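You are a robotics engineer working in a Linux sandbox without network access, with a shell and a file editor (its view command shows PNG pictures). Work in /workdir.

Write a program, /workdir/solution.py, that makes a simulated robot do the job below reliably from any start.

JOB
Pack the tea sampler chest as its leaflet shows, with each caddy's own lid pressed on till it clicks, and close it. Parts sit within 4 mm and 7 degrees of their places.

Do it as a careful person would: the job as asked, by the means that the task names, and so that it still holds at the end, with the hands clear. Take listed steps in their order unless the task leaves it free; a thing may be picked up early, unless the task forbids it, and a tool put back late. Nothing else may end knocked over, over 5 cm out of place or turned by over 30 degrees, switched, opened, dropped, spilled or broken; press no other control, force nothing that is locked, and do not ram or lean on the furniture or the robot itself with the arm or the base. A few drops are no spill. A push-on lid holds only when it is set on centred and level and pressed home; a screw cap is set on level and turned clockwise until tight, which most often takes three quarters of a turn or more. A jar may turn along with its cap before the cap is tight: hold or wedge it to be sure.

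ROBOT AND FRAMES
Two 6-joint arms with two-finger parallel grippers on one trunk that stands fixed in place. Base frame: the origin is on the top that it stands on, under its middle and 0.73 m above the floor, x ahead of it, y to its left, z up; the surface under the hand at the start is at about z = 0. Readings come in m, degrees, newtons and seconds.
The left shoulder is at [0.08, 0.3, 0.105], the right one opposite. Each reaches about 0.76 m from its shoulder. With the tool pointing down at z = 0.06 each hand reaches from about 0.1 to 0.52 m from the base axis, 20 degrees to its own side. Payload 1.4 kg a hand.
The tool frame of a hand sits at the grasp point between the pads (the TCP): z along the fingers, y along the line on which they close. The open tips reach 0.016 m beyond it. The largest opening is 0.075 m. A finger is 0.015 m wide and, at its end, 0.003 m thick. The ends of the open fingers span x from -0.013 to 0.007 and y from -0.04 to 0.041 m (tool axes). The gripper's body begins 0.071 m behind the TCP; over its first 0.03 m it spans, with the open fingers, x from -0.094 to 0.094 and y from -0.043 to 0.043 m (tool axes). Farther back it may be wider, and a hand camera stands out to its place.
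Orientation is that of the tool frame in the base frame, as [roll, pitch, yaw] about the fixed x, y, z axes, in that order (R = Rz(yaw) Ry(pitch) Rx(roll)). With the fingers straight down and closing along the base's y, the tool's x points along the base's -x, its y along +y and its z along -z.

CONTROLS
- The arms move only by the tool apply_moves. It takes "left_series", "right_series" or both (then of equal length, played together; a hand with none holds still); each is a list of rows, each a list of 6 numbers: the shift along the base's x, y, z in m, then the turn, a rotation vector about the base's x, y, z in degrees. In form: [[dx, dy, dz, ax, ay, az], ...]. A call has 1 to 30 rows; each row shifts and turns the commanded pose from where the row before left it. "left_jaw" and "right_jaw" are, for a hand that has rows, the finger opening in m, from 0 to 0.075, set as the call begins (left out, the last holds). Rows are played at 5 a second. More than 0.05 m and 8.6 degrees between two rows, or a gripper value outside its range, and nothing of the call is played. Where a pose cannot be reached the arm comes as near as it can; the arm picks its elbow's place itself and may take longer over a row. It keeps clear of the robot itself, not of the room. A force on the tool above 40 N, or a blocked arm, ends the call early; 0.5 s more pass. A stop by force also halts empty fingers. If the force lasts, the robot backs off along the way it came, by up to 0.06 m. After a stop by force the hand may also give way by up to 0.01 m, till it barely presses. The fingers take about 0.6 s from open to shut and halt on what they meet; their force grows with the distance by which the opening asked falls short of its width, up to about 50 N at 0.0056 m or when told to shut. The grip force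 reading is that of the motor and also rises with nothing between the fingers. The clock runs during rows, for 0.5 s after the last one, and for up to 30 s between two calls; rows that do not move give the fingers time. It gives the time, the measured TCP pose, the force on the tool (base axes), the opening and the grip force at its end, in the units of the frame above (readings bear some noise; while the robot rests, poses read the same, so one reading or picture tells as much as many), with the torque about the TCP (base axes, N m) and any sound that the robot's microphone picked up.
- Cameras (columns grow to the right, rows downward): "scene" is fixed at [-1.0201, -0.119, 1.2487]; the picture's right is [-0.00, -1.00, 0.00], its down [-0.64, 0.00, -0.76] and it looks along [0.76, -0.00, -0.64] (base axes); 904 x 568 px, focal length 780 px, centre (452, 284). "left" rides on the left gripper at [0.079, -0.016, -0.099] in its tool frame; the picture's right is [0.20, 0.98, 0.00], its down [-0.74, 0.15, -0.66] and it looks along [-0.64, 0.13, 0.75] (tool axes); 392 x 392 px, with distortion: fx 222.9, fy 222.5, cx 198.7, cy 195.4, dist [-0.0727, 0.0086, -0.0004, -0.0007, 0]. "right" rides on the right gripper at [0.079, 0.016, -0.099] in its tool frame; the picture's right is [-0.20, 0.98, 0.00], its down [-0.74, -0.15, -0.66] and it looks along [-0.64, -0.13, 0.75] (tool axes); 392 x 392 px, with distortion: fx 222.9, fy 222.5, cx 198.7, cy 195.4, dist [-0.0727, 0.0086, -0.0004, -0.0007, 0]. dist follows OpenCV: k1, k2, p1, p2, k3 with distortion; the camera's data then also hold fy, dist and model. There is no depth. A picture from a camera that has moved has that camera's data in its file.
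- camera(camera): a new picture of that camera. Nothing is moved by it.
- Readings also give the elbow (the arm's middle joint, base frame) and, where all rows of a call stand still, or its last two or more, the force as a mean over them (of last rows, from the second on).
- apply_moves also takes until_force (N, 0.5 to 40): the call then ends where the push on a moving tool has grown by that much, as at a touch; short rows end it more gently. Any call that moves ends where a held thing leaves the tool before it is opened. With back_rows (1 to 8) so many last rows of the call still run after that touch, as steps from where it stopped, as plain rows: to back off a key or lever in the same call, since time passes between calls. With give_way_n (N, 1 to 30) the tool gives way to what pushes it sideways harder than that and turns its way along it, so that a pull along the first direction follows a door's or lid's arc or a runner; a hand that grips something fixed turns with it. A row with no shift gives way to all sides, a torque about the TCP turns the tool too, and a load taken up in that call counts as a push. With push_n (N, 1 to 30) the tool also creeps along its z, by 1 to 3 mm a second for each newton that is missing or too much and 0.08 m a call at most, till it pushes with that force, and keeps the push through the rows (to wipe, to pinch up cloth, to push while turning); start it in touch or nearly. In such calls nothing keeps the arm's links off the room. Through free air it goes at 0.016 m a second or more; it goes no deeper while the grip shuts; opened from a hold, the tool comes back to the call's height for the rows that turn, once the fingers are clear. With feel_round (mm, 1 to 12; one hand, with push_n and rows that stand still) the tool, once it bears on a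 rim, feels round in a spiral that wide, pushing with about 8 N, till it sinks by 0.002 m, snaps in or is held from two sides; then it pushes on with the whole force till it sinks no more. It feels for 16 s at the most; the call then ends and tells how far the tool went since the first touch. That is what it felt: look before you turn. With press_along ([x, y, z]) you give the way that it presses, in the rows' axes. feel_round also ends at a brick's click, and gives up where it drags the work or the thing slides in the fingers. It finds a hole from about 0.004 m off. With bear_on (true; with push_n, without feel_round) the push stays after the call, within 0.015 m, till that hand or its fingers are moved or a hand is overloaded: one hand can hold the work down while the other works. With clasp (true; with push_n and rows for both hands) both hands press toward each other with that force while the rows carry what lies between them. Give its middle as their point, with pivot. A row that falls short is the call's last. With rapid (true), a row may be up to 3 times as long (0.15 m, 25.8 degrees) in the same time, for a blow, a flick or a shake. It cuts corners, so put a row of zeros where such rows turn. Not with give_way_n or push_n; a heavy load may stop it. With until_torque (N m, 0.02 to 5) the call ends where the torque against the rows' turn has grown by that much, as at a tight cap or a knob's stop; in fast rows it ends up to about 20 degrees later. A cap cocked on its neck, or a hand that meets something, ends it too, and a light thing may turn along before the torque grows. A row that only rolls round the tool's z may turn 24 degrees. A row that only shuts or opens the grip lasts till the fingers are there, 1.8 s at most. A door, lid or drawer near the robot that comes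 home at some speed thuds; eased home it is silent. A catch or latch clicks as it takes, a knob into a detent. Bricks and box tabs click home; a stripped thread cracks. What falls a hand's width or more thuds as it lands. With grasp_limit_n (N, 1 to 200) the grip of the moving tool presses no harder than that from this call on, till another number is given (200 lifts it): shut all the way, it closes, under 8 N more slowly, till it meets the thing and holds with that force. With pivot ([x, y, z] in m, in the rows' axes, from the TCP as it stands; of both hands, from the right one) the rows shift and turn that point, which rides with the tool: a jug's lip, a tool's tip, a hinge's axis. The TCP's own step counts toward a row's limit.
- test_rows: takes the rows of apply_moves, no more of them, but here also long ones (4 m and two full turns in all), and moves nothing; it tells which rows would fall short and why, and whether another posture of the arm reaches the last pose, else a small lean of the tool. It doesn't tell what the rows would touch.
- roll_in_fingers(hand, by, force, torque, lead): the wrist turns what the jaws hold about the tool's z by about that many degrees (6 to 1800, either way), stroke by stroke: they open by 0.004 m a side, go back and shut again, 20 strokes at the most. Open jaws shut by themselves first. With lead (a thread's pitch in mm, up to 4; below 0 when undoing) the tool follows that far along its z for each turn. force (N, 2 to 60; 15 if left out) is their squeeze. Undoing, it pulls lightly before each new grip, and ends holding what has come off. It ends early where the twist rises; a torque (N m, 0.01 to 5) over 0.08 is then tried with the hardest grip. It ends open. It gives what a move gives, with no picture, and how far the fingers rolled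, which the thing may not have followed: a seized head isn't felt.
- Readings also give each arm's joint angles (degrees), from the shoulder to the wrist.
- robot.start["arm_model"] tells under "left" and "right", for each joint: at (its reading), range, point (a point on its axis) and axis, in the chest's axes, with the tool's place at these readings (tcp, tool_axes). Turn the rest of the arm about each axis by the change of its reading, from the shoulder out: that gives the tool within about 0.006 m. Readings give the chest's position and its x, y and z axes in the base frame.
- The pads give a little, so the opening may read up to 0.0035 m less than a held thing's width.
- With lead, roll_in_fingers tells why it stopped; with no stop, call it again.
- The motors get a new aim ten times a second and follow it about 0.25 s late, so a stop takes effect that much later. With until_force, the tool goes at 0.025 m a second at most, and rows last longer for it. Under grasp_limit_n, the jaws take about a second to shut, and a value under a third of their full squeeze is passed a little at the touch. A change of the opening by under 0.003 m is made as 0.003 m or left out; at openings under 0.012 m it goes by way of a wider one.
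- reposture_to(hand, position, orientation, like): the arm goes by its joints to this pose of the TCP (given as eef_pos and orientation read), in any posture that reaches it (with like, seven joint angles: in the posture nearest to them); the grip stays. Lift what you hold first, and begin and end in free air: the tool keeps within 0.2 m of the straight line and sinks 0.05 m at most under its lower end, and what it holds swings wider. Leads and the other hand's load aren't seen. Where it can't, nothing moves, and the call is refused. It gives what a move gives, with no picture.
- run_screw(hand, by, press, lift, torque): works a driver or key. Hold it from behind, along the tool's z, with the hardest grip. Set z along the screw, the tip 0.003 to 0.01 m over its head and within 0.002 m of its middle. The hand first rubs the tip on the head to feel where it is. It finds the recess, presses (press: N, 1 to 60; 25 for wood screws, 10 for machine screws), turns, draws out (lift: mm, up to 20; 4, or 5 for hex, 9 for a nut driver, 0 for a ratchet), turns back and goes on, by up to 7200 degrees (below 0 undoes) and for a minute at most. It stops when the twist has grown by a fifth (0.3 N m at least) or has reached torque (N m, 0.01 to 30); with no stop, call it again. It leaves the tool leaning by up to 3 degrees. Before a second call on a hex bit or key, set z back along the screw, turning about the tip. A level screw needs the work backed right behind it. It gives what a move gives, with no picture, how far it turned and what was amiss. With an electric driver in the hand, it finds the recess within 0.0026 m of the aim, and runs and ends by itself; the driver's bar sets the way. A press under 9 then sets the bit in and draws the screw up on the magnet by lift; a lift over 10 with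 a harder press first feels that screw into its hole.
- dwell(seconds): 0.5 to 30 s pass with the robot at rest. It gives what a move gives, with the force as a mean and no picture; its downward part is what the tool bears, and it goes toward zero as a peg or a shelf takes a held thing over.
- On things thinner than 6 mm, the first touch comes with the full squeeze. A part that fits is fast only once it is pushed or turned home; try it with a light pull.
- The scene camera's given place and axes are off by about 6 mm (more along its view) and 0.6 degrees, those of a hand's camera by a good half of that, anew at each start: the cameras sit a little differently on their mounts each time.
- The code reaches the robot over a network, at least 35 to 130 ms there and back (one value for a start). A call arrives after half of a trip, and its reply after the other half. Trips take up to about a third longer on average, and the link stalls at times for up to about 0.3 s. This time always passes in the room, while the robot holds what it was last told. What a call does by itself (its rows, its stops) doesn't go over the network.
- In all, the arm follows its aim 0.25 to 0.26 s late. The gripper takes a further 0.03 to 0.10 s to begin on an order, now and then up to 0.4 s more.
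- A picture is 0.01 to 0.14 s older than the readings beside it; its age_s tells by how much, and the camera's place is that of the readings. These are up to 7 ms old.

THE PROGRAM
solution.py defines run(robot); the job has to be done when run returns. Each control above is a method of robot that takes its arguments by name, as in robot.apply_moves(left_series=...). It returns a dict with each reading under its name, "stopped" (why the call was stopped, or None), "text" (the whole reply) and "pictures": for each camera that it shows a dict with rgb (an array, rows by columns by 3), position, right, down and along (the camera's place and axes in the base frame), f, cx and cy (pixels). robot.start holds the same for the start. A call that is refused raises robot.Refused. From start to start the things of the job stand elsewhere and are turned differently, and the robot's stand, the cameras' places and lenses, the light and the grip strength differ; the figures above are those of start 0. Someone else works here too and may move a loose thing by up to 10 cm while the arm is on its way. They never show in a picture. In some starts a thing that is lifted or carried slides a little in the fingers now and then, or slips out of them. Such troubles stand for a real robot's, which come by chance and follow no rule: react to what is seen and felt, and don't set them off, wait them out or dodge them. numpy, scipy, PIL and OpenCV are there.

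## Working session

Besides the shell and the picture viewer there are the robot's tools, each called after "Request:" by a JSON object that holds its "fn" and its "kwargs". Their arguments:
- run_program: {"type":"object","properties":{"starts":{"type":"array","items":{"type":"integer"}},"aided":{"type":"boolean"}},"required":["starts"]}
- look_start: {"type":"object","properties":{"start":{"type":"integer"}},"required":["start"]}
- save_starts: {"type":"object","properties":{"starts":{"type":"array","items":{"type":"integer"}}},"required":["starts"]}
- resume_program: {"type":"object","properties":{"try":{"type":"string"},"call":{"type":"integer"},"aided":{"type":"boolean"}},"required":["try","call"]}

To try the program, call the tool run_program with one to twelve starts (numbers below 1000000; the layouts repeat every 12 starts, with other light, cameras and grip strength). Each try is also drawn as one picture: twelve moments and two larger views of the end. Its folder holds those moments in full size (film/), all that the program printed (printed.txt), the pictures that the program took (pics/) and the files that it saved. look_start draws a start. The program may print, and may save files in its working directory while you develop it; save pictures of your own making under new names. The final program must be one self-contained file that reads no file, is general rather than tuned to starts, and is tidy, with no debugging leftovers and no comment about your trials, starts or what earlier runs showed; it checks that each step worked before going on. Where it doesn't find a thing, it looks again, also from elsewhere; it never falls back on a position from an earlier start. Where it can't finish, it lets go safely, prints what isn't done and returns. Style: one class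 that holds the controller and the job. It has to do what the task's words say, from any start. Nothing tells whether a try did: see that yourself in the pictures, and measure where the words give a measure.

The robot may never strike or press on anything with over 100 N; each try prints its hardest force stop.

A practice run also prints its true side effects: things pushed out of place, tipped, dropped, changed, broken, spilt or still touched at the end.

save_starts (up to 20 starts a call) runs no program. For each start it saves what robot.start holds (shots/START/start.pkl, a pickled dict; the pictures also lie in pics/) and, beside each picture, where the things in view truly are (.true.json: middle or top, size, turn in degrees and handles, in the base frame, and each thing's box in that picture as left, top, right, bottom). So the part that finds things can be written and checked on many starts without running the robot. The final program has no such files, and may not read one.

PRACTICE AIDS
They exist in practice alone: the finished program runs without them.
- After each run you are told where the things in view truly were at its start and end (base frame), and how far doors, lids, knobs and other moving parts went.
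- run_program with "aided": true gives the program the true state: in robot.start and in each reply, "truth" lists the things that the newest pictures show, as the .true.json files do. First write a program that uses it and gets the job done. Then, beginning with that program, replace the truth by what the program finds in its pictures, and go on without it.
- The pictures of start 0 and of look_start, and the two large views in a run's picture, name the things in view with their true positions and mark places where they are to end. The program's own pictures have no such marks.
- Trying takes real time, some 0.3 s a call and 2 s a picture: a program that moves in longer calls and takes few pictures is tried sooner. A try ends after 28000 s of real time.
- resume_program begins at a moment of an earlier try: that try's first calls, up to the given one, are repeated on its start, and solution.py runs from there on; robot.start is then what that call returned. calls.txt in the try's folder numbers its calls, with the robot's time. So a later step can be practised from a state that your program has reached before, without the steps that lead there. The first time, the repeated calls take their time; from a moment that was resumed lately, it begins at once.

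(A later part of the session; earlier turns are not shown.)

```bash
cd /workdir && sed -n 860,1330p packer.py
```

```text
        mask = cv2.erode(self.silhouette(view, thing, pose), np.ones((3, 3))) & self.uncovered(view, thing, [])
        seen = (view.rgb[mask > 0] + 10) / np.exp(view.cast + view.cast.mean() * 0.65 / 0.35) - 10
        known = np.array([*PAINTS.values(), TABLE]) * np.array([0.6] * 5 + [1, 1.2])[:, None]
        tints = (seen[:, None] - known) / SURFACES['paper']
        votes = np.bincount(norm(tints - tints[..., 1:2], axis=2).argmin(1), minlength=7)[:6] * ([1] * 5 + [0.22])
        return list(PAINTS)[votes.argmax()] == thing.colour

    def surface(self, view, name):
        """The pixels whose colour is nearest to that of the named surface."""
        if view.surfaces is None:
            view.surfaces = self.nearest_surface(self.tone(view.rgb) - view.cast)
        return np.array([key.startswith(name) for key in SURFACES])[view.surfaces]

    def from_above(self, view, image, places, level):
        """What an image of this view shows at places on a level; zero far from the camera."""
        points = self.carry(inv(self.camera_pose(view.arm)), np.dstack([places, np.full(places.shape[:2], level)]))
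        pixels = self.project(view, points).astype(np.float32)
        return cv2.remap(image.astype(np.float32), pixels, None, cv2.INTER_LINEAR) * (norm(points, axis=2) < 0.45)

    @staticmethod
    def grid(half, cell):
        return cell * np.dstack(np.meshgrid(*[np.arange(-half, half + 1)] * 2))

    def match(self, mark, plan, yaws, cell):
        """How well a plan fits a map of marks at each place, and at which of the yaws it does best."""
        plan, scores = np.array(plan) * [MM, MM, MM, 1], []
        places = self.grid(int(norm(plan[0, :2]) / cell) + 1, cell)
        for yaw in yaws:
            signs = np.zeros(places.shape[:2])
            for *sizes, middle, sign in plan:
                signs[(abs(places @ self.turn(2, yaw)[:2, :2] - [0, middle]) < sizes).all(2)] = sign
            template = (signs > 0) / (signs > 0).sum() - (signs < 0) / (signs < 0).sum()
            scores.append(cv2.filter2D(mark, -1, template, borderType=cv2.BORDER_CONSTANT))
        return np.max(scores, 0), np.array(yaws)[np.argmax(scores, 0)]

    def match_packed(self, view, places, cell):
        """How well the colours of the packed caddies fit the chest at each place, and at which yaw."""
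        shown, yaws = self.uncovered(view, self.chest), np.arange(0, 360, 4) * DEG
        scores = np.zeros((len(yaws), *places.shape[:2]), np.float32)
        for colour, caddy in self.caddies.items():
            if caddy.parent is self.chest:
                mark = cv2.blur(self.from_above(view, self.surface(view, colour) * shown, places, 0.055), (22, 22))
                for score, yaw in zip(scores, yaws):
                    shift = self.turn(2, yaw)[1::-1, :2] @ CELLS[colour] * MM / cell
                    score += np.roll(mark, -shift.round().astype(int), (0, 1)) / 4
        return scores.max(0), yaws[scores.argmax(0)]

    def peaks(self, scores, yaws, places, height):
        """The poses at the best few places of a map of scores."""
        found = []
        while len(found) < 4 and scores.max() > 0.12:
            best = np.unravel_index(scores.argmax(), scores.shape)
            found.append(self.flat(*places[best], height, yaws[best]))
            scores[norm(places - places[best], axis=2) < 0.025] = 0
        return found

    def proposals(self, view, thing):
        """Table poses at which a view from above looks most like the thing."""
        kind, camera, cell = KINDS[thing.kind], self.camera_pose(view.arm), 2 * MM
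        places = camera[:2, 3] + 0.12 * camera[:2, 2] / norm(camera[:2, 2]) + self.grid(150, cell)
        marked = view.rgb.mean(2) if kind.mark == 'ridge' else self.surface(view, kind.mark or thing.colour)
        mark, shown, paper = (self.from_above(view, image, places, kind.level * MM)
                              for image in (marked, self.uncovered(view, thing), self.surface(view, 'paper')))
        if kind.mark == 'ridge':
            mark = cv2.morphologyEx(np.log(mark + 10), cv2.MORPH_TOPHAT, np.ones((5, 5))).clip(0, 0.25) / 0.25
        mark = np.where(shown > 0.5, mark, 0.3 if kind.mark else 0) * (cv2.blur(paper * shown, (45, 45)) < 0.3)
        yaws = np.arange(-90, 90, 4) * DEG if kind.mark else [0.0]
        found = self.peaks(*self.match(cv2.GaussianBlur(mark, (0, 0), 1), kind.plan, yaws, cell), places, thing.rest)
        if thing is self.chest:
            return found + self.peaks(*self.match_packed(view, places, cell), places, 0)[:2]
        if thing.kind == 'caddy':
            return [pose @ self.flat(yaw=turn * DEG) for pose in found for turn in range(0, 90, 18)]
        if thing.kind == 'divider':
            racked = [self.frame(other) for other in self.dividers if other.parent is None and other.base is not None]
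            return [pose @ self.flat(y=groove * RACK_PITCH) for pose in racked[:1] + found[:3] for groove in range(-2, 3)]
        return found

    def uncertainty(self, arm, thing):
        """The covariance of a thing's pose before the camera."""
        rows = self.sensitivity(arm, thing, self.state)
        return rows @ self.covariance @ rows.T + self.variance(KINDS[thing.kind].error)

    def nearest_turn(self, thing, pose, reference):
        """Of the poses in which the thing looks the same, that nearest to a reference."""
        step = 2 * np.pi / KINDS[thing.kind].turns
        return pose @ self.flat(yaw=step * round(self.yaw_of(inv(pose) @ reference) / step))

    def slack(self, thing):
        """The covariance of how a thing may have shifted unnoticed: on the table, in its seat, in the fingers."""
        pose = self.frame(thing)
        if thing.parent is None:
            return self.variance(RESTING, self.pose(pose[:3, :3].T))
        if hasattr(thing.parent, 'joints'):
            return self.variance(KINDS[thing.kind].slip, inv(pose) @ self.tool(thing.parent) @ self.flat(z=PINCH))
        return self.variance(SEATED)

    def track(self, view, thing, share=0.5):
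        """Refines a thing's pose from a picture.  Tells whether it shows where it is expected."""
        start, covariance = self.seen_from(view.arm, thing), self.uncertainty(view.arm, thing)
        slack, proof = self.slack(thing), -30
        trials = [((3, 2, 2), np.zeros(6)), ((10, 7, 5, 3, 2, 2), np.zeros(6))]
        if np.trace(covariance[:3, :3]) > (7 * MM)**2:
            proof, guesses = KINDS[thing.kind].proof, self.chance.multivariate_normal(np.zeros(6), 1.5 * covariance, 60)
            trials += [((10, 7, 5, 3, 2, 2), guess) for guess in guesses]
        elif thing is view.arm.held:
            down = np.r_[-self.frame(thing)[2, :3], 0, 0, 0]
            trials += [((4, 3, 2, 2), slide * MM * down) for slide in (3, 6, 9)]
        fits = [self.fit_pose(view, thing, start, covariance + slack, *trial) for trial in trials]
        fit = max(fits, key=lambda fit: fit.evidence - 6 * fit.surprise)
        if fit.matched < 20 or fit.share < share or fit.evidence < proof:
            return False
        if not self.agrees(fit, start, covariance):
            self.covariance[thing.slot, thing.slot] += slack
        self.absorb(view.arm, thing, fit)
        return True

    def check_hold(self, view):
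        """Finds the held thing in the fingers, also if it has slid far.  Tells whether it did."""
        thing = view.arm.held
        if self.track(view, thing, 0.3):
            return True
        self.covariance[thing.slot, thing.slot] += 4 * self.slack(thing) + self.variance(TUMBLED / 4)
        if self.track(view, thing):
            return True
        self.attach(thing, thing.parent, self.in_hand(view.arm), GRIPPED)
        return False

    def agrees(self, fit, expected, covariance):
        pull = fit.information @ self.vector(inv(expected) @ fit.pose) - fit.slope
        pull = np.linalg.solve(np.eye(6) + fit.information @ covariance, pull)
        return pull @ covariance @ pull < 18

    def may_lie(self, thing, pose):
        """Whether a thing can be at a pose: neither high in the air nor in a fixture, such as the leaflet."""
        heights = self.heights(thing, pose)
        above = self.flat(*pose[:2, 3], heights.mean() + 0.02)
        return -0.01 < heights.min() < 0.08 and self.room(above, np.array([[0, 0, 0, 0.01]]), self.fixtures) > 0

    def best_fit(self, view, thing):
        """The most convincing fit of a thing anywhere on the table in this picture, or None."""
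        camera, fits = self.camera_pose(view.arm), []
        probe = SimpleNamespace(**{**vars(thing), 'parent': None, 'slot': self.nothing, 'fallen': False})
        for probe.base in self.proposals(view, thing):
            if not self.may_lie(thing, probe.base):
                continue
            covariance = self.uncertainty(view.arm, probe) + self.variance(RESTING * [2, 2, 1, 1, 1, 2])
            start = inv(camera) @ (probe.base if thing.base is None
                                   else self.nearest_turn(thing, probe.base, self.frame(thing)))
            reaches = (6, 4, 3, 2, 2) if thing.kind == 'divider' else (16, 11, 7, 4, 3, 2, 2)
            fits.append(self.fit_pose(view, thing, start, covariance, reaches))
        fits = [fit for fit in fits if fit.share > 0.5 and fit.evidence > KINDS[thing.kind].proof
                and self.has_colour(view, thing, fit.pose)]
        return max(fits, key=lambda fit: fit.evidence, default=None)

    def search(self, views, thing):
        """Seeks a thing all over some pictures.  Tells whether it was found."""
        fits = [fit for fit in (self.best_fit(view, thing) for view in views) if fit]
        if not fits:
            return False
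        fit = max(fits, key=lambda fit: fit.evidence)
        arm = fit.view.arm
        if (thing.base is None or thing.fallen
                or not self.agrees(fit, self.seen_from(arm, thing), self.uncertainty(arm, thing))):
            pose, thing.fallen = self.camera_pose(arm) @ fit.pose, False
            self.attach(thing, None, self.flat(*pose[:2, 3], thing.rest, self.yaw_of(pose)), RESTING * [10, 10, 1, 1, 1, 5])
        self.absorb(arm, thing, fit)
        return True

    def tumbled_poses(self, view, thing):
        """Rough poses, in any posture and at any height, at which a view may show a fallen thing."""
        kind, camera, cell = KINDS[thing.kind], self.camera_pose(view.arm), 2 * MM
        places = camera[:2, 3] + 0.12 * camera[:2, 2] / norm(camera[:2, 2]) + self.grid(120, cell)
        alike = {'divider': self.dividers, 'cover': [self.chest]}.get(
            thing.kind, [self.caddies[thing.colour], self.lids[thing.colour]])
        shown, poses = self.uncovered(view, thing, alike), []
        if thing.kind == 'divider':
            light, half = np.log(view.rgb.mean(2) + 10), thing.shape.size[0] / MM
            rims = (cv2.morphologyEx(light, cv2.MORPH_GRADIENT, np.ones((3, 3))) / 0.1 - 0.3).clip(0, 1)
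            for level, width in [(level, width) for level in (0.004, 0.018, 0.032, 0.046) for width in (17, 11)]:
                mark = cv2.GaussianBlur(self.from_above(view, np.where(shown, rims, 0.3), places, level), (0, 0), 0.8)
                plan = [(half + 3, width + 2, 0, 1), (half - 3, width - 2, 0, 0), (half - 6, width - 5, 0, -1)]
                rolls = (-90, 90) if width == 17 else (-150, -120, -60, -30, 0, 30, 60, 120, 150, 180)
                poses += [pose @ self.motion([0, 0, 0, roll * DEG, 0, 0]) for roll in rolls for pose in
                          self.peaks(*self.match(mark, plan, np.arange(-90, 90, 4) * DEG, cell), places, level)]
        else:
            mark = self.from_above(view, self.surface(view, kind.mark or thing.colour) * shown, places, kind.level * MM)
            for peak in self.peaks(*self.match(mark, kind.plan, [0.0], cell), places, kind.level * MM)[:2]:
                ray = peak[:3, 3] - camera[:3, 3]
                for height in (0.02, 0.06):
                    middle = camera[:3, 3] + ray * (height - camera[2, 3]) / ray[2]
                    turns = Rotation.random(kind.postures, self.chance).as_matrix()
                    poses += [self.pose(turn, middle) for turn in (np.eye(3), FINGERS_DOWN, *turns)]
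        return [pose @ self.flat(z=-thing.shape.size[2] / 2) for pose in poses]

    def settled(self, thing, pose):
        """The nearest pose in which a thing lies flat on the table, on the rack or in the chest."""
        middle = self.flat(z=thing.shape.size[2] / 2)
        axis = max((*pose[:3, :3].T, *-pose[:3, :3].T), key=lambda axis: axis[2])
        turn = np.cross(axis, [0, 0, 1]) / np.sinc(np.arccos(min(axis[2], 1)) / np.pi)
        pose = self.displaced(pose @ middle, np.r_[0, 0, 0, turn]) @ inv(middle)
        lowest = self.heights(thing, pose).min()
        in_chest = (abs(inv(self.frame(self.chest)) @ pose @ middle)[:2, 3] < self.chest.shape.size[:2]).all()
        return self.raised(pose, (CHEST_FLOOR if in_chest else RACK_HEIGHT * (lowest > RACK_HEIGHT / 2)) - lowest)

    def weigh(self, views, thing, pose, spread):
        """Fits a pose, give or take spread in base axes, to several pictures in turn and sums up the evidence."""
        middle = self.pose(pose[:3, :3].T, [0, 0, thing.shape.size[2] / 2])
        covariance, evidence = self.variance(spread, middle), 0.0
        for view in views:
            camera, covariance = self.camera_pose(view.arm), covariance + self.variance(RELEASED, middle)
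            fit = self.fit_pose(view, thing, inv(camera) @ pose, covariance, (5, 3, 2, 2))
            pose, covariance = camera @ fit.pose, inv(fit.information + inv(covariance))
            telling = self.shows_face(fit.pose) if thing.kind == 'divider' else self.has_colour(view, thing, fit.pose)
            evidence += fit.evidence if telling else min(fit.evidence, 0) * (thing.kind != 'divider')
        return SimpleNamespace(pose=pose, evidence=evidence)

    def likeliest_pose(self, views, thing):
        """The pose, in any posture, that several pictures agree on best, and its spread; None if there is none."""
        loose, claims = self.variance(TUMBLED, self.flat(z=thing.shape.size[2] / 2)), []
        below = [self.raised(self.frame(thing), height * MM) for height in range(0, 80, 10)]
        for view in views:
            camera, order = self.camera_pose(view.arm), sorted(views, key=lambda other: other is not view)
            poses = [inv(camera) @ pose for pose in below + self.proposals(view, thing) + self.tumbled_poses(view, thing)]
            for reaches, kept in (((10, 7), 60), ((7, 5, 3, 2), 8)):
                fits = [self.fit_pose(view, thing, pose, loose, reaches) for pose in poses
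                        if thing.kind != 'divider' or self.shows_face(pose)]
                poses = [fit.pose for fit in sorted(fits, key=lambda fit: -fit.evidence)[:kept]]
            for pose in poses:
                free = self.weigh(order, thing, camera @ pose, TUMBLED)
                level = self.weigh(order, thing, self.settled(thing, free.pose), RESTING)
                claims += [(free.evidence, free.pose, TUMBLED / 4),
                           (1.15 * level.evidence, self.settled(thing, level.pose), RESTING)]
        claims = [claim for claim in claims if claim[0] > 2 * KINDS[thing.kind].proof and self.may_lie(thing, claim[1])]
        return max(claims, key=lambda claim: claim[0])[1:] if claims else None

    def rummage(self, views, thing):
        """Seeks a thing that may have fallen over in several pictures.  Tells whether it was found."""
        if KINDS[thing.kind].mark and self.search(views, thing):
            claim = self.weigh(views, thing, self.frame(thing), TUMBLED / 3).pose, TUMBLED / 6
        else:
            thing.fallen = True
            claim = self.likeliest_pose(views, thing)
        if claim is None:
            return False
        self.attach(thing, None, *claim, self.pose(claim[0][:3, :3].T))
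        return sum(self.track(view, thing) for view in views) > 0

    def find_leaflet(self, views):
        """The pose of the middle of the leaflet's foot, with y to its back; None if it is not seen."""
        cell = 5 * MM
        places, votes = [0.4, 0] + self.grid(110, cell), 0
        for view in views:
            table = self.surface(view, 'table') | self.surface(view, 'shade')
            ballot = (self.surface(view, 'paper') - table * 1.0) * self.uncovered(view, None)
            votes = votes + self.from_above(view, ballot, places, 0)
        scores, yaws = self.match(votes.clip(-1, 1), LEAFLET_PLAN, np.arange(-180, 0, 2) * DEG, cell)
        best = np.unravel_index(scores.argmax(), scores.shape)
        return self.flat(*places[best], 0, yaws[best]) if scores[best] > 0.3 else None

    def plate_side(self, view):
        """Positive if the chest's brass plate is on the side noted as -y, negative if on the other."""
        pose = self.seen_from(view.arm, self.chest)
        side = -np.sign(pose[:3, 1] @ pose[:3, 3])
        spots = np.array([(x, side * 59.5, z) for x in range(-72, 73, 4) for z in (11, 21)])
        points = self.carry(pose, spots * MM)
        pixels = self.project(view, points)
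        shown = self.inside(view, pixels) & ~self.hidden(points, self.obstacles(view, self.chest))
        light = np.log(self.sample(view, pixels[None])[0, :, 1] + 10)
        plate, wood = light[shown & (abs(spots[:, 0]) < 29)], light[shown & (abs(spots[:, 0]) > 37)]
        if min(len(plate), len(wood)) < 8:
            return 0.0
        return -side * (np.median(plate) - np.median(wood) - 0.22)

    # ------------------------------------------------------------------ looking round

    def bearing(self, arm, pose):
        """A pose's direction (degrees, to the arm's inner side) and distance from the arm's foot."""
        x, y = pose[:2, 3] - arm.foot
        return arm.sign * np.arctan2(y, x) / DEG, np.hypot(x, y)

    def look_from(self, arm, pose):
        self.travel(arm, pose)
        return self.take_picture(arm)

    def sight(self, view, thing):
        """Finds a thing in a picture, where it is expected or elsewhere."""
        if thing is self.chest and view.arm.held is self.cover:
            if sum(self.track(view, part) for part in (thing, *self.lids.values())) > 1:
                return True
        return thing.base is not None and self.track(view, thing) or not thing.fallen and self.search([view], thing)

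    def locate(self, thing, arm=None):
        """Looks for a thing: round where it was last seen, then all over the table."""
        posts = [(self.arms[side], *post) for side in SURVEY for post in SURVEY[side]]
        if arm and thing.base is not None:
            azimuth, radius = self.bearing(arm, self.frame(thing))
            posts = [(arm, np.clip(azimuth + aside, *SWEEP[arm.side]), np.clip(radius - back, 0.16, 0.34), turn)
                     for aside, back, turn in ((0, 0.02, 0), (-15, 0.05, 30), (15, 0.05, -30))] + posts
        posts += [(*post[:3], turn) for turn in (-45, 45) for post in posts[-10:]]
        views = []
        for looker, azimuth, radius, turn in posts:
            if self.other(looker).held:
                continue
            views.append(self.look_from(looker, self.post(looker, azimuth, radius, 0.14, turn)))
            if not thing.fallen and self.sight(views[-1], thing):
                return
            if len(views) % 3 == 0 and thing.base is not None and thing is not self.chest:
                if self.rummage(views[-3:], thing):
                    return
        raise RuntimeError(f'the {thing.name} cannot be found')

    def look_for_fallen(self, thing):
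        """Looks for a thing that has slipped out of the fingers; with the right arm, unless it fell far to the left."""
        arm = min(self.arms.values(), key=lambda arm: self.bearing(arm, self.frame(thing))[1] - 0.08 * arm.sign)
        self.travel(arm, self.aloft(arm, self.tool(arm)))
        self.set_jaw(arm, 0.07)
        self.locate(thing, arm)

    def calibrate_camera(self, arm):
        """Finds how the camera sits on its mount, by the fingers at two openings."""
        for opening in (0.03, 0.07):
            view = self.take_picture(arm)
            self.track(view, view.jaws)
            self.set_jaw(arm, opening)

    def study_chest(self):
        """Looks at the chest from several sides, which calibrates the arm, and finds its front."""
        arm, front = self.right, 0.0
        for back, turn, height, tilt in CHEST_VIEWS:
            chest = self.frame(self.chest)
            across = chest[:3, 1] * np.sign(chest[:2, 1] @ (chest[:2, 3] - arm.foot))
            azimuth = self.bearing(arm, chest)[0] * DEG
            yaw = np.arctan2(across[1], across[0]) if turn is None else azimuth + turn * DEG
            view = self.look_from(arm, self.leaned(arm, self.hand_pose(
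                chest[:3, 3] - back * across + [0, 0, height], yaw, tilt * DEG)))
            if not self.sight(view, self.chest):
                self.locate(self.chest, arm)
            elif turn is None:
                front += self.plate_side(view)
        if front < 0:
            self.attach(self.chest, None, self.frame(self.chest) @ self.flat(yaw=np.pi), RESTING)

    def study_caddies(self):
        """Calibrates the left arm by looking at the caddies from several sides.  Returns the views."""
        views = []
        for azimuth, radius, turn in SURVEY['left']:
            view = self.look_from(self.left, self.post(self.left, azimuth, radius, 0.14, turn))
            known = [caddy for caddy in self.caddies.values() if caddy.base is not None]
            for caddy in sorted(known, key=lambda caddy: norm(self.seen_from(view.arm, caddy)[:2, 3]))[:3]:
                self.track(view, caddy)
            views.append(view)
        return views

    def survey(self):
        """Calibrates the arms and notes where everything stands."""
        self.calibrate_camera(self.left)
        self.park(self.left)
        self.calibrate_camera(self.right)
        self.locate(self.chest)
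        self.study_chest()
        views = [self.look_from(self.right, self.post(self.right, azimuth, radius, 0.14, turn))
                 for azimuth, radius, turn in SURVEY['right']]
        leaflet = self.find_leaflet(views)
        if leaflet is not None:
            lean = self.motion([0, 0, 0, -LEAFLET_LEAN, 0, 0])
            self.fixtures += [self.box((-215, 215), (0, 300), (0, 300)) @ inv(leaflet @ lean),
                              self.box((-900, 900), (WALL_BEHIND, 900), (0, 900)) @ inv(leaflet)]
        missing = [thing for thing in self.things[1:] if not self.search(views, thing)]
        views = self.study_caddies()
        for thing in missing:
            if not self.search(views, thing):
                self.locate(thing)
        for divider in self.dividers:
            self.fixtures.append(self.box((-90, 90), (-20, 20), (-5, 9)) @ inv(self.frame(divider)))
        self.table = ConvexHull([self.frame(thing)[:2, 3] for thing in self.things]).equations

    # ------------------------------------------------------------------ room for the hand

    def box(self, xs, ys, zs):
        return self.solid([(x, y, z) for x in xs for y in ys for z in zs])

    @cache
    def hand(self, *openings):
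        """The hand at some openings, in the tool frame: points with the room that each needs, and solids."""
        finger = np.array([(x, opening / MM / 2 - 0.5 + y, z, max(0, -z / 12))
                           for opening in openings for z in np.r_[15, 12:-47:-4]
                           for x in np.linspace(-np.interp(-z, [-15, -12, 46], [5.5, 8.8, 64]), 7, 4)
                           for y in (0, np.interp(-z, [-13, 11.5, 46], [3.4, 9.25, 36]))])
        body = [(x, y, z, 6) for x in np.linspace(-94, 10, 6) for y in (-46, -15, 15, 46) for z in (-71, -105)]
        body += [(70 * np.cos(angle) - 44, 70 * np.sin(angle), -140, 6) for angle in np.arange(12) * 30 * DEG]
        camera = [(x, y, z, 4) for x, z in ((95, -85), (79, -99), (110, -103), (10, -105)) for y in (-38, -13, 13, 38)]
        parts = [finger, finger * [1, -1, 1, 1], np.array(body), np.array(camera)]
        return SimpleNamespace(points=np.vstack(parts) * MM, solids=[self.solid(part[:, :3]) for part in parts])

    def hand_solids(self, arm):
        return self.placed_solids(self.hand(round(arm.gap, 3)), self.tool(arm), 0)

    def surroundings(self, arm, spared):
        """The solids that an arm has to keep clear of while it handles a thing."""
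        other = self.other(arm)
        solids = self.fixtures + [self.box((-100, 100), (-100, 100), (-250, 15)) @ inv(self.post(other, *PARKED[other.side]))]
        for thing in self.things:
            if thing.base is not None and thing is not spared:
                solids += self.placed_solids(thing.shape, self.frame(thing), 0)
        return solids

    def room(self, pose, points, solids):
        """How far points of the hand stay from the solids; negative if they reach into one."""
        planes, firsts = np.vstack(solids), np.cumsum([0] + [len(solid) for solid in solids[:-1]])
        distances = self.carry(pose, points[:, :3]) @ planes[:, :3].T + planes[:, 3]
        return (np.maximum.reduceat(distances, firsts, axis=1).min(1) - points[:, 3]).min()

    def ease(self, arm, poses, opening, solids):
        """A score for working at a pose and on the way to it."""
        margin = min(self.margin(arm, pose) for pose in poses) / DEG
        if margin < 1:
            return OUT_OF_REACH + margin
        points = self.hand(opening).points
        room = min(self.room(pose, points, solids) for pose in poses) / MM
        over_table = (self.carry(poses[0], points[:, :3])[:, 2] - points[:, 3]).min() / MM
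        twist = abs(self.solve(arm, poses[0])[4:]) @ [0.1, 0.02] / DEG
        return min(margin, 6) + 2 * min(room, 8) + 10 * min(room + 2, 0) + 20 * min(over_table + 1.5, 0) - twist

    def like_turns(self, thing, most=24):
        count = min(KINDS[thing.kind].turns, most)
        return [self.flat(yaw=2 * np.pi * step / count) for step in range(count)]

    def best_turn(self, arm, thing, pose, grasp, opening, solids):
        """Of a thing's like turns at a pose, that which suits a grasp best, and its score."""
        turns, lift = self.like_turns(thing), KINDS[thing.kind].lift
        scores = [self.ease(arm, (tool, self.raised(tool, lift)), opening, solids)
                  for tool in (pose @ turn @ grasp.pose for turn in turns)]
        return turns[np.argmax(scores)], max(scores)

    # ------------------------------------------------------------------ grasps

    @staticmethod
    def changed(grasp, **changes):
        return SimpleNamespace(**{**vars(grasp), **changes})

    def backed(self, pose, grasp, distance):
        """The tool's pose some way before it has a grasp of a thing at a pose."""
        return pose @ grasp.pose @ self.flat(*grasp.back * distance)

    def upright_grasps(self, thing, steepest):
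        """The grasps from above in which a thing goes into its seat.

        A grasp has the tool's pose in the thing's frame, the way back from it in the tool frame,
        the thing's width between the fingers, their opening before they shut, and a score.
        """
        kind, grasps = KINDS[thing.kind], []
        for (yaw, width), tilt in product(kind.widths.items(), np.arange(0, steepest + 1, 5) * DEG):
            corner = 7 * MM * (np.cos(tilt) + np.sin(tilt) - 1)
            pose = self.hand_pose([thing.handhold, 0, kind.pinch + corner], yaw * DEG, tilt) @ self.flat(z=-PINCH)
            grasps.append(SimpleNamespace(pose=pose, back=pose[2, :3], width=width, opening=width + kind.leeway,
                                          score=-0.4 * tilt / DEG - 0.1 * yaw))
        return grasps

    def all_grasps(self, thing):
        """The grasps of a thing from all sides.

        A hold has its middle, the roll of the closing line, the width, how far from the middle
        the fingers pinch (along x and across), and the tilts of the hand.
        """
        all_round, grasps = range(0, 360, 15), []
        holds = {'caddy': [((0, 0, 23), 0, 44, (11, 13), all_round)],
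                 'lid': [((0, 0, 7), 0, 40, (0, 2.5), all_round)]
                 + [((0, 0, 7), roll, 13.7, (0, 12), [0]) for roll in (-90, 90)],
                 'divider': [((0, 0, 17), 0, 4, (thing.shape.size[0] / MM - 16, 3), all_round)]
                 + [((side * thing.handhold / MM, 0, 17), roll, 34, (0, 3), (0, 10, 20))
                    for roll in (-90, 90) for side in (-1, 1)],
```

```bash
cd /workdir && sed -n 1330,1790p packer.py
```

```text
                    for roll in (-90, 90) for side in (-1, 1)],
                 'cover': [((0, 0, 55), 0, 12, (0, 0), range(-45, 46, 15))]
                 + [((0, y, 12), 0, 5, (0, 0), [180]) for y in (-57, 57)]}
        for middle, roll, width, (along, across), tilts in holds[thing.kind]:
            for tilt in np.multiply(tilts, DEG):
                pinch = np.array([-along * np.sin(tilt), 0, across * np.cos(tilt)]) * MM
                corner = 7 * MM * (abs(np.cos(tilt)) + abs(np.sin(tilt)) - 1)
                pose = (self.motion([*middle, roll, 0, 0] * MM_DEG) @ self.hand_pose(pinch, 0, tilt)
                        @ self.flat(z=-PINCH - corner))
                grasps.append(SimpleNamespace(pose=pose, back=np.array([0, 0, -1]), width=width * MM,
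                                              opening=(width + 22) * MM, score=0))
        return grasps

    def takings(self, arm, thing, source, grasps):
        """Those of the grasps with which an arm can take a thing at a pose, with the turn that suits each."""
        solids, takings = self.surroundings(arm, thing), []
        for grasp in grasps:
            for opening, penalty in ((grasp.opening, 0), (grasp.width + KINDS[thing.kind].slack, 12)):
                turn, score = self.best_turn(arm, thing, source, grasp, opening, solids)
                if score > PASSABLE:
                    takings.append(self.changed(grasp, turn=turn, opening=opening, score=grasp.score + score - penalty))
        return takings

    def leavings(self, arm, thing, target, grasps):
        """Those of the grasps with which an arm can leave a thing at a pose, the best first."""
        solids = self.surroundings(arm, thing)
        scores = [self.best_turn(arm, thing, target, grasp, grasp.width, solids)[1] for grasp in grasps]
        return sorted((self.changed(grasp, score=grasp.score + score) for grasp, score in zip(grasps, scores)
                       if score > PASSABLE), key=lambda grasp: -grasp.score)

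    def final_grasps(self, thing, target):
        """The grasps in which the right hand can put a thing at a target; steep ones only if no other can."""
        for more in (0, 10, 20):
            grasps = self.upright_grasps(thing, KINDS[thing.kind].steepest + more)
            grasps = self.leavings(self.right, thing, target, grasps)
            if grasps:
                return grasps
        raise RuntimeError(f'the place of the {thing.name} is out of reach')

    def direct_grasp(self, thing, source, finals):
        """The easiest of the final grasps for the right hand to take a thing at a pose, or None."""
        return max(self.takings(self.right, thing, source, finals), key=lambda grasp: grasp.score, default=None)

    def free_spots(self, thing, posture):
        """Free places among the things on the table for a thing in a posture, and the room round each."""
        solids = self.surroundings(self.right, thing)
        outline = np.pad(thing.shape.edges[::5, :3], ((0, 0), (0, 1)))
        for azimuth in np.arange(-40, 75, 8) * DEG:
            for radius in (0.22, 0.26, 0.3, 0.34, 0.38, 0.42):
                place = self.right.foot + radius * np.array([np.cos(azimuth), np.sin(azimuth)])
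                spot = self.flat(*place, 0, azimuth - 20 * DEG) @ self.flat(*-posture[:2, 3]) @ posture
                room = self.room(spot, outline, solids)
                if room > 0.015 and (self.table @ [*place, 1]).max() < 0.04:
                    yield spot, min(room, 0.04)

    # ------------------------------------------------------------------ taking and leaving

    def in_hand(self, arm):
        return inv(self.tool(arm)) @ self.frame(arm.held)

    def present_grasp(self, arm):
        return self.changed(arm.grasp, pose=inv(self.in_hand(arm)))

    def grip(self, arm, thing, grasp):
        """Goes in from before a thing, looks again, and shuts the fingers.  Tells whether they hold it."""
        kind = KINDS[thing.kind]
        self.move(arm, self.backed(self.frame(thing), grasp, kind.hover * 0.8), 0.008)
        self.move(arm, self.frame(thing) @ grasp.pose, 0.008)
        if thing.kind == 'divider' or self.track(self.take_picture(arm), thing, 0.4) or thing.parent:
            for _ in range(3):
                miss = self.difference(self.frame(thing) @ grasp.pose, self.tool(arm))
                if norm(miss[:3]) > 1.6 * MM or norm(miss[3:]) > 1.2 * DEG:
                    self.move(arm, self.frame(thing) @ grasp.pose, 0.004)
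            self.set_jaw(arm, 0.0, kind.force)
            if abs(arm.gap - grasp.width + 1.5 * MM) < 2.4 * MM + 0.02 * arm.gap:
                offset = self.vector(inv(self.tool(arm)) @ self.frame(thing) @ grasp.pose) * [1, 0, 1, 0, 1, 0]
                self.attach(thing, arm, self.motion(offset) @ inv(grasp.pose), GRIPPED * (3 if thing.fallen else 1),
                            grasp.pose @ self.flat(z=PINCH))
                arm.held, arm.grasp = thing, grasp
                return True
            self.set_jaw(arm, grasp.opening)
        self.move(arm, self.backed(self.frame(thing), grasp, kind.hover))
        return False

    def take(self, arm, thing, grasp):
        """Takes a thing and lifts it.  Tells whether the hand holds it, as it does not if it has moved."""
        kind, turned = KINDS[thing.kind], self.changed(grasp, pose=grasp.turn @ grasp.pose)
        self.travel(arm, self.backed(self.frame(thing), turned, kind.hover), **{arm.side + '_jaw': grasp.opening})
        if not self.sight(self.take_picture(arm), thing) and not (thing.fallen and thing.kind == 'divider'):
            self.locate(thing, arm)
        miss = self.difference(self.backed(self.frame(thing), turned, kind.hover), self.tool(arm))
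        thing.home = self.frame(thing)
        if norm(miss[:3]) > 10 * MM or norm(miss[3:]) > 8 * DEG or not self.grip(arm, thing, turned):
            return False
        self.move(arm, self.raised(self.tool(arm), kind.lift), 0.008)
        return True

    def bring(self, arm, holder, seat):
        """Carries the held thing over its seat on a holder.  Returns the seat, turned to suit."""
        thing = arm.held
        for _ in range(4):
            grasp = self.present_grasp(arm)
            seat = seat @ self.best_turn(arm, thing, self.frame(holder) @ seat, grasp, grasp.width,
                                         self.surroundings(arm, thing))[0]
            self.travel(arm, self.raised(self.frame(holder) @ seat @ grasp.pose, KINDS[thing.kind].lift))
            view = self.take_picture(arm)
            self.check_hold(view)
            if holder and not self.sight(view, self.chest):
                self.locate(self.chest, arm)
            if holder and holder is not self.chest:
                self.track(view, holder, 0.3)
            if norm((self.frame(thing) - self.frame(holder) @ seat)[:2, 3]) < 8 * MM:
                break
        return seat

    def misfit(self, thing, holder, seat):
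        """A thing's shift and turn from its seat on a holder, in mm and degrees in the seat's axes."""
        pose = self.frame(thing)
        return self.vector(inv(self.nearest_turn(thing, self.frame(holder) @ seat, pose)) @ pose) / MM_DEG

    def guide(self, arm, holder, seat, *waypoints, sway=(0, 0), touching=True):
        """Leads the held thing through offsets from its seat, and returns its misfit.

        A waypoint gives the rows to take, x, y and z in mm, and roll and pitch in degrees.
        Swaying in x and y lets edges that catch slip into place.
        """
        origin, grasp = self.frame(holder) @ seat, inv(self.in_hand(arm))
        last, path = self.vector(inv(origin) @ self.frame(arm.held)) / MM_DEG, []
        for rows, *offset in waypoints:
            offset = np.r_[offset, np.zeros(6 - len(offset))]
            for step in np.linspace(last, offset, rows + 1)[1:]:
                step[:2] += sway * np.sin(2 * np.pi * len(path) / np.array([8, 6]))
                path.append(self.solve(arm, origin @ self.motion(step * MM_DEG) @ grasp))
            last = offset
        self.follow(arm, path, touching)
        return self.misfit(arm.held, holder, seat)

    def line_up(self, arm, holder, seat, *offset):
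        """Holds the thing at an offset from its seat, takes a close look, and corrects the pose."""
        self.guide(arm, holder, seat, (6, *offset), touching=False)
        view = self.take_picture(arm)
        for thing in (arm.held, self.chest, *(self.lids.values() if arm.held is self.cover else ())):
            self.track(view, thing)
        if holder is not self.chest:
            self.track(view, holder, 0.3)
        for _ in range(3):
            if norm(self.misfit(arm.held, holder, seat)[:2] - offset[:2]) > 1.3:
                self.guide(arm, holder, seat, (4, *offset), touching=False)

    def seek(self, arm, holder, seat, above, below, rows, sway):
        """Lowers the held thing from one height over its seat to another, and tries all round if it catches.

        Returns the aim at which it went in, or None.
        """
        for x, y in SEEKING:
            aim = seat @ self.flat(x * MM, y * MM)
            self.guide(arm, holder, aim, (6 if x else 2, 0, 0, above), (rows, 0, 0, below + 4), sway=(sway, sway))
            if self.guide(arm, holder, aim, (5, 0, 0, below))[2] > below + 5 and not x:
                self.check_hold(self.take_picture(arm))
            if self.misfit(arm.held, holder, aim)[2] < below + 5:
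                return aim
        return None

    def slot_in(self, arm, chest, seat):
        """Puts the held divider in: one end first, and pressing that end to the wall while the other comes down."""
        half = arm.held.shape.size[0] / MM
        pose, grasp = self.raised(self.frame(chest) @ seat, 0.04), inv(self.in_hand(arm))
        end = max((1, -1), key=lambda end: self.margin(arm, pose @ self.motion([0, 0, 0, 0, 0.1 * end, 0]) @ grasp))
        pitch = end * 5.5 / half / DEG
        self.line_up(arm, chest, seat, -2 * end, 0, 44, 0, pitch)
        self.guide(arm, chest, seat, (26, -2 * end, 0, 24, 0, pitch), (6, 2 * end, 0, 24, 0, pitch), sway=(0, 1.5))
        self.guide(arm, chest, seat, (3, 4 * end, 0, 24, 0, pitch), (14, 9 * end, 0, 18 if half < 60 else 11, 0, 0))
        if half < 60:
            self.guide(arm, chest, seat, (4, 0, 0, 17), (20, 0, 0, 8), sway=(4, 0))
        return self.guide(arm, chest, seat, (8, 0, 0, -5))[2] < 5 and self.leave(arm, chest, seat)

    def stand_in(self, arm, chest, seat):
        """Lowers the held caddy into its cell."""
        self.line_up(arm, chest, seat, 0, 0, 40)
        aim = self.seek(arm, chest, seat, 38, 22, 18, 1)
        return aim is not None and self.guide(arm, chest, aim, (10, 0, 0, 2))[2] < 10 and self.leave(arm, chest, seat)

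    def push(self, arm, pose, force):
        """Presses down at a pose.  The joints are led past it as far as they give, so the tool stays upright."""
        joints = self.solve(arm, pose)
        give = -force * self.jacobian(arm, joints)[2] / STIFFNESS
        self.follow(arm, [joints + give * share for share in (0.2, 0.4, 0.6, 0.8, 0.9, 1, 1)], touching=True)

    def press(self, arm, pose, forces):
        """Presses harder and harder till a lid clicks, and eases off.  Tells whether it did."""
        for force in forces:
            if 'snap' not in self.heard:
                self.push(arm, pose, force)
        self.move(arm, self.raised(pose, -MM), touching=True)
        return 'snap' in self.heard

    def press_on(self, arm, caddy, seat):
        """Sets the held lid on its caddy and presses it home: in the grip, or else with the fingertips."""
        self.line_up(arm, caddy, seat, 0, 0, 13)
        self.heard, lid = '', arm.held
        aim = self.seek(arm, caddy, seat, 12, -1, 12, 0.8)
        if aim is None:
            return False
        pose = self.frame(caddy) @ aim @ inv(self.in_hand(arm))
        clicked = self.press(arm, pose, (12, 18))
        self.release(arm, caddy, seat)
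        if not clicked:
            pose[:3, 3] = self.carry(self.frame(caddy) @ aim, [0, 0, lid.shape.size[2]]) - 0.016 * pose[:3, 2]
            self.set_jaw(arm, 0.0, 20)
            self.move(arm, pose, 0.004, touching=True)
            clicked = self.press(arm, pose, (12, 18, 25, 33))
            self.move(arm, self.raised(pose, 0.03))
        return clicked

    def close_over(self, arm, chest, seat):
        """Slides the held chest lid over the caddies and the liner."""
        self.line_up(arm, chest, seat, 0, 0, 38)
        self.guide(arm, chest, seat, (10, 0, 0, 15), touching=False)
        aim = self.seek(arm, chest, seat, 15, 1, 22, 1.5)
        return aim is not None and self.guide(arm, chest, aim, (6, 0, 0, -5))[2] < 2.5 and self.leave(arm, chest, seat)

    def release(self, arm, holder, seat):
        """Leaves the held thing in its seat, and takes the fingers up, out of the way."""
        thing, arm.held = arm.held, None
        self.attach(thing, holder, self.nearest_turn(thing, seat, inv(self.frame(holder)) @ self.frame(thing)), RELEASED)
        thing.fallen = seat[2, 2] < 0.99
        self.move(arm, self.tool(arm), touching=True)
        self.set_jaw(arm, arm.grasp.width + KINDS[thing.kind].slack)
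        self.move(arm, self.raised(self.tool(arm), KINDS[thing.kind].hover), 0.008)

    def leave(self, arm, holder, seat):
        """Lets go of the held thing, and looks whether it sits in its place."""
        thing = arm.held
        self.release(arm, holder, seat)
        view = self.take_picture(arm)
        self.track(view, self.chest)
        if not self.track(view, thing, 0.3):
            self.locate(thing, arm)
        return thing.parent is holder

    def set_down(self, arm, spot):
        """Sets the held thing down on a spot, and looks where it stands."""
        thing, spot = arm.held, self.bring(arm, None, spot)
        self.guide(arm, None, spot, (14, *-4 * spot[2, :3]))
        self.release(arm, None, spot)
        self.sight(self.take_picture(arm), thing)

    def put_away(self, arm):
        """Sets the held thing down where it was taken from, or else on a free spot."""
        thing, grasp = arm.held, self.present_grasp(arm)
        solids = self.surroundings(arm, thing)
        hanging = self.settled(thing, self.post(arm, 0, 0.25, 0.1) @ self.in_hand(arm))
        spots = [(thing.home, 0.2)] + list(self.free_spots(thing, self.raised(hanging, -self.heights(thing, hanging).min())))
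        self.set_down(arm, max(spots, key=lambda spot: 200 * spot[1] + self.best_turn(
            arm, thing, spot[0], grasp, grasp.width, solids)[1])[0])

    # ------------------------------------------------------------------ things that cannot be taken directly

    def relay(self, thing, finals):
        """Stands a thing on a spot where the right hand can take it in a final grasp.  Tells whether there is one."""
        source, ways = self.frame(thing), []
        grasps = self.all_grasps(thing) if thing.fallen else self.upright_grasps(thing, 55)
        takings = {side: self.takings(arm, thing, source, grasps) for side, arm in self.arms.items()}
        for spot, room in self.free_spots(thing, np.eye(4)):
            distance = norm((spot - source)[:2, 3])
            onward = distance < 0.3 and self.direct_grasp(thing, spot, finals)
            for side, arm in self.arms.items() if onward else ():
                ways += [(grasp.score + onward.score + 200 * room - 30 * distance, arm, grasp, spot)
                         for grasp in self.leavings(arm, thing, spot, takings[side])[:1]]
        if ways:
            _, arm, grasp, spot = max(ways, key=lambda way: way[0])
            if self.take(arm, thing, grasp):
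                self.set_down(arm, spot)
        return bool(ways)

    def apart(self, first, second):
        """How far two hands that grasp one thing stay from each other, also as either draws back."""
        return min(self.room(self.backed(inv(still.pose), moving, distance), self.hand(moving.width, moving.opening).points,
                             self.hand(still.width, still.opening).solids)
                   for moving, still in ((first, second), (second, first)) for distance in (0, 0.02, 0.05))

    def lookout(self, arm, pose, grasp):
        """The tool's pose for a first look, a little from the side, at a thing that the other hand holds out."""
        return self.backed(pose, grasp, 0.08) @ self.flat(y=0.05 * arm.sign)

    def meeting(self, giver, held, grasp):
        """The best pose in mid-air for a thing to pass from a grasp of one hand to one of the other, or None."""
        taker, places = self.other(giver), []
        across = Rotation.align_vectors([0, giver.sign, 0], (held.pose - grasp.pose)[:3, 2])[0].as_matrix()
        hands = [(arm, way.opening, [way.pose, self.backed(np.eye(4), way, 0.08)])
                 for arm, way in ((giver, held), (taker, grasp))]
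        hands[1][2].append(self.lookout(taker, np.eye(4), grasp))
        points = np.vstack([self.carry(pose, self.hand(opening).points[:, :3])
                            for _, opening, poses in hands for pose in poses])
        for spin in np.arange(0, 360, 15) * DEG:
            for x, bank in ((x, bank) for x in (0.24, 0.3) for bank in (0, -25, 25)):
                place = self.pose(self.turn(0, bank * DEG) @ self.turn(1, spin) @ across, [x, 0, 0])
                place = self.raised(place, -self.headroom(place, points))
                ease = min(self.ease(arm, place @ poses, opening, self.fixtures) for arm, opening, poses in hands)
                places.append((ease - 50 * place[2, 3] + self.chance.uniform(0, 2), place))
        score, place = max(places, key=lambda place: place[0])
        return place if score > 0 else None

    def next_handover(self, giver, thing, held, finals):
        """The other hand's grasp and the meeting place on the way to one of the final grasps, or None."""
        def promise(grasp):
            room = min(self.apart(held, grasp), 0.015)
            if giver is self.right and room > 0.004:
                room = min(room, max(self.apart(grasp, final) for final in finals))
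            return room / MM + 0.05 * grasp.score

        grasps = finals if giver is self.left else [self.changed(grasp, pose=turn @ grasp.pose)
                                                    for grasp in self.all_grasps(thing) for turn in self.like_turns(thing, 4)]
        for grasp in sorted(grasps, key=promise, reverse=True)[:16]:
            place = self.meeting(giver, held, grasp) if self.apart(held, grasp) > 0.004 else None
            if place is not None and (giver is self.left or self.next_handover(self.left, thing, grasp, finals)):
                return grasp, place
        return None

    def hand_over(self, giver, grasp, place):
        """Passes the held thing to the other hand.  Tells whether that has it."""
        thing, taker, held = giver.held, self.other(giver), self.present_grasp(giver)
        self.travel(giver, place @ held.pose)
        self.check_hold(self.take_picture(giver))
        posture = slice(giver.slot.stop - 6, giver.slot.stop)
        self.covariance[posture, posture] += np.diag(UNUSUAL_POSTURE**2)
        self.travel(taker, self.lookout(taker, self.frame(thing), grasp), **{taker.side + '_jaw': grasp.opening})
        passed = self.track(self.take_picture(taker), thing)
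        if passed:
            self.move(taker, self.backed(self.frame(thing), grasp, 0.045), 0.01)
            self.track(self.take_picture(taker), thing)
            passed = self.grip(taker, thing, grasp)
        arm, way = (giver, held) if passed else (taker, grasp)
        arm.held = None
        self.set_jaw(arm, way.opening)
        self.move(arm, self.backed(self.frame(thing), way, 0.08), 0.01)
        self.park(arm)
        return passed

    def turn_over(self, thing, finals):
        """Takes a thing as it lies, and passes it from hand to hand till the right one has a final grasp."""
        finals = [self.changed(grasp, pose=turn @ grasp.pose) for grasp in finals[:3] for turn in self.like_turns(thing, 4)]
        takings = [(arm, grasp) for arm in self.arms.values()
                   for grasp in self.takings(arm, thing, self.frame(thing), self.all_grasps(thing))]
        takings.sort(key=lambda taking: -taking[1].score)
        for arm, grasp in takings[:6]:
            if self.next_handover(arm, thing, grasp, finals):
                break
        else:
            raise RuntimeError(f'the {thing.name} is out of reach')
        if not self.take(arm, thing, grasp):
            return False
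        self.attach(thing, arm, self.in_hand(arm) @ grasp.turn, 3 * GRIPPED, grasp.pose)
        passed = False
        for _ in range(7):
            if not self.check_hold(self.take_picture(arm)) and thing.kind == 'caddy':
                break
            if passed and arm is self.right:
                return True
            way = self.next_handover(arm, thing, self.present_grasp(arm), finals)
            if way is None:
                break
            passed = self.hand_over(arm, *way)
            arm = self.other(arm) if passed else arm
        self.put_away(arm)
        return False

    # ------------------------------------------------------------------ the job

    def fetch(self, thing, target):
        """Works toward having a thing in the right hand, held for a target.  Tells whether it is."""
        finals = self.final_grasps(thing, target)
        grasp = self.direct_grasp(thing, self.frame(thing), finals)
        if grasp:
            return self.take(self.right, thing, grasp)
        if thing.kind != 'divider' and self.relay(thing, finals):
            return False
        return self.turn_over(thing, finals)

    def attempt(self, thing, holder, seat, method):
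        """One try at taking a thing and putting it in its seat by a method.  Tells whether it sits there."""
        arm = self.right
        if thing.kind != 'lid' and (abs(self.misfit(thing, holder, seat)) < IN_PLACE).all():
            self.attach(thing, holder, inv(self.frame(holder)) @ self.frame(thing), RELEASED)
            return True
        if not self.fetch(thing, self.frame(holder) @ seat):
            return False
        for _ in range(3 if thing.kind == 'divider' else 2):
            if method(arm, holder, self.bring(arm, holder, seat)):
                return True
            if not arm.held:
                return False
            self.move(arm, self.raised(self.tool(arm), KINDS[thing.kind].lift * 0.6))
            self.covariance[thing.slot, thing.slot] += self.slack(thing)
        self.put_away(arm)
        return False

    def install(self, thing, holder, seat, method):
        """Puts a thing in its seat, and fetches it again if it is lost on the way.  Tells whether it sits there."""
        lost = False
        try:
            for _ in range(16):
                try:
                    if lost:
                        self.look_for_fallen(thing)
                    lost = False
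                    if self.attempt(thing, holder, seat, method):
                        self.packed.append(thing.name)
                        return True
                except LookupError as loss:
                    print(f'Trouble: {loss}.')
                    lost = True
            print(f'Trouble: the {thing.name} does not go into its place.')
        except RuntimeError as trouble:
            print(f'Trouble: {trouble}.')
        self.let_go()
        return False

    def stages(self):
        """The leaflet's stages.  The order of the steps within each, as (thing, holder, seat, method), is free."""
        chest = self.chest
        yield [(self.dividers[0], chest, self.flat(z=CHEST_FLOOR), self.slot_in)]
        yield [(divider, chest, self.flat(x * MM, 0, CHEST_FLOOR, np.pi / 2), self.slot_in)
               for divider, x in zip(self.dividers[1:], (25.5, -25.5))]
        nearest_first = sorted(CELLS, key=lambda colour: self.bearing(self.right, self.frame(self.caddies[colour]))[1])
        yield [(self.caddies[colour], chest, self.flat(*np.multiply(CELLS[colour], MM), CHEST_FLOOR), self.stand_in)
               for colour in nearest_first]
        yield [(self.lids[colour], self.caddies[colour], self.flat(z=46.5 * MM), self.press_on) for colour in CELLS]
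        yield [(self.cover, chest, self.flat(z=30 * MM), self.close_over)]

    def let_go(self):
        """Sets down what the hands hold, and parks them."""
        for arm in self.arms.values():
            try:
                if arm.held:
                    self.put_away(arm)
            except LookupError as loss:
                print(f'Trouble: {loss}.')
        for arm in self.arms.values():
            if not arm.parked:
                self.park(arm)

    def pack(self):
        """Does the job, or lets go and tells what is left of it."""
        try:
            self.survey()
            for stage in self.stages():
                postponed = [step for step in stage if not self.install(*step)]
                if not all(self.install(*step) for step in postponed):
                    break
        except (RuntimeError, self.robot.Refused) as trouble:
            print(f'Trouble: {trouble}.')
        self.let_go()
        left_over = [thing.name for thing in self.things[1:] if thing.name not in self.packed]
        print('Not packed: ' + ', '.join(left_over) + '.' if left_over else 'The chest is packed and closed.')


def run(robot):
    TeaChestPacker(robot).pack()
```

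```bash
cd /workdir && cat t60.py && cat t61.py && ls runs/030_start58 runs/030_start58/film && cat moved.py && ls shots | head -30
```

```text
from dv import *
import dev,glob,sys,json
TL={}
for f in glob.glob('shots/*/pics/*.true.json'):
    j=json.load(open(f))
    for t in (j if isinstance(j,list) else j.get('things',[])):
        if t.get('name')=='leaflet': TL[int(f.split('/')[1])%12]=t
for run in sorted(sum((glob.glob('runs/'+a) for a in sys.argv[1:]),[])):
    L=pickle.load(open(run+'/log.pkl','rb')); M=pickle.load(open(run+'/marks.pkl','rb')); p=offline(0); dev.restore(p,M['surveyed'][1])
    best={}
    for n,name,k,r in L:
        if name!='apply_moves': continue
        side='left' if 'left_series' in k else 'right'; arm=p.arms[side]; T=p.tool(arm)
        for row in k[side+'_series'] if n>4 else []:
            T=p.displaced(T,np.array(row)*[1,1,1,DEG,DEG,DEG])
            for nm,sol in (('leaf',p.fixtures[4:5]),('wall',p.fixtures[5:6]),('pole',p.fixtures[:2])):
                x=(round(p.room(T,p.hand(.066).points,sol)/MM),n); best[side[0]+nm]=min(best.get(side[0]+nm,x),x)
        p.take_readings(r)
    w=p.fixtures[5]; lay=int(run.split('start')[1])%12
    # leaflet frame from planes
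    f=p.fixtures[4]; side=[q for q in f if abs(q[2])<1e-3]; front=[q for q in f if .3<q[2]<.6][0]; s=max(side,key=lambda q:q[1]); 
    t=TL.get(lay); e=''
    if t: c=np.r_[t.get('centre',t.get('middle')),1]; e='true centre: front %.0f left %.0f yaw %.0f'%(front@c/MM,s@c/MM,np.arctan2(-s[1],-s[0])/DEG-t['yaw'])
    print(run[5:],lay,{k:v for k,v in best.items() if v[0]<45},e)
from dv import *
import dev,glob,sys
for run in sorted(glob.glob('runs/030*')+glob.glob('runs/028*')):
    M=pickle.load(open(run+'/marks.pkl','rb')); p=offline(0); dev.restore(p,M['surveyed'][1]); a=p.left; pts=p.hand(.07).points
    f=p.fixtures[4]; side=[q for q in f if abs(q[2])<1e-3]; front=[q for q in f if .3<q[2]<.6][0]; s=max(side,key=lambda q:q[1])
    c=np.linalg.solve(np.array([s[:2],front[:2]]),[-s[3],-front[3]])
    V=load(run[5:]); T=[t for v in V for t in v['truth'] if 'leaf' in t['name']][:1]
    e=''
    if T: t=T[0]; x=np.r_[t['centre'],1]; e='true centre: front %.0f left %.0f yaw %.0f'%(front@x/MM,s@x/MM,np.arctan2(-s[1],-s[0])/DEG-t['yaw'])
    print(run[5:],int(run.split('start')[1])%12,'corner',(c/MM).round(),'yaw',round(np.arctan2(-s[1],-s[0])/DEG),[(round(p.room(p.post(a,az,r,.125),pts,p.fixtures[4:5])/MM),round(p.room(p.post(a,az,r,.125),pts,p.fixtures[5:6])/MM)) for az,r in ((5,.14),(20,.14),(30,.14),(30,.18),(50,.18),(50,.28))],e)
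runs/030_start58:
calls.txt
dev.txt
film
film.png
log.pkl
marks.pkl
pics
printed.txt
solution.py
views.pkl

runs/030_start58/film:
00_0s.png
01_17s.png
02_45s.png
03_94s.png
04_122s.png
05_153s.png
06_197s.png
07_235s.png
08_293s.png
09_346s.png
10_451s.png
11_541s.png
import pickle,glob,sys,numpy as np,os
for r in sorted(sum((glob.glob('runs/'+a) for a in sys.argv[1:]),[])):
    if not os.path.exists(r+'/views.pkl'): continue
    V=pickle.load(open(r+'/views.pkl','rb')); last={}
    L={n:x for n,_,_,x in pickle.load(open(r+'/log.pkl','rb'))} if os.path.exists(r+'/log.pkl') else {}
    for i,v in enumerate(V):
        for t in v['truth'] or []:
            k=t['name']
            if 'short' in k: continue
            if k in last:
                j,o=last[k]; d=np.subtract(t['centre'],o['centre'])
                if np.hypot(*d[:2])>.015 and abs(d[2])<.002:
                    print(r,k,'views',j,i,'calls',V[j]['n'],v['n'],v['by'][-2:],(d*1000).round(),'yaw',o['yaw'],t['yaw'],'at',o['centre'][:2])
            last[k]=(i,t)
0
1
10
11
2
3
4
5
6
7
8
9
```

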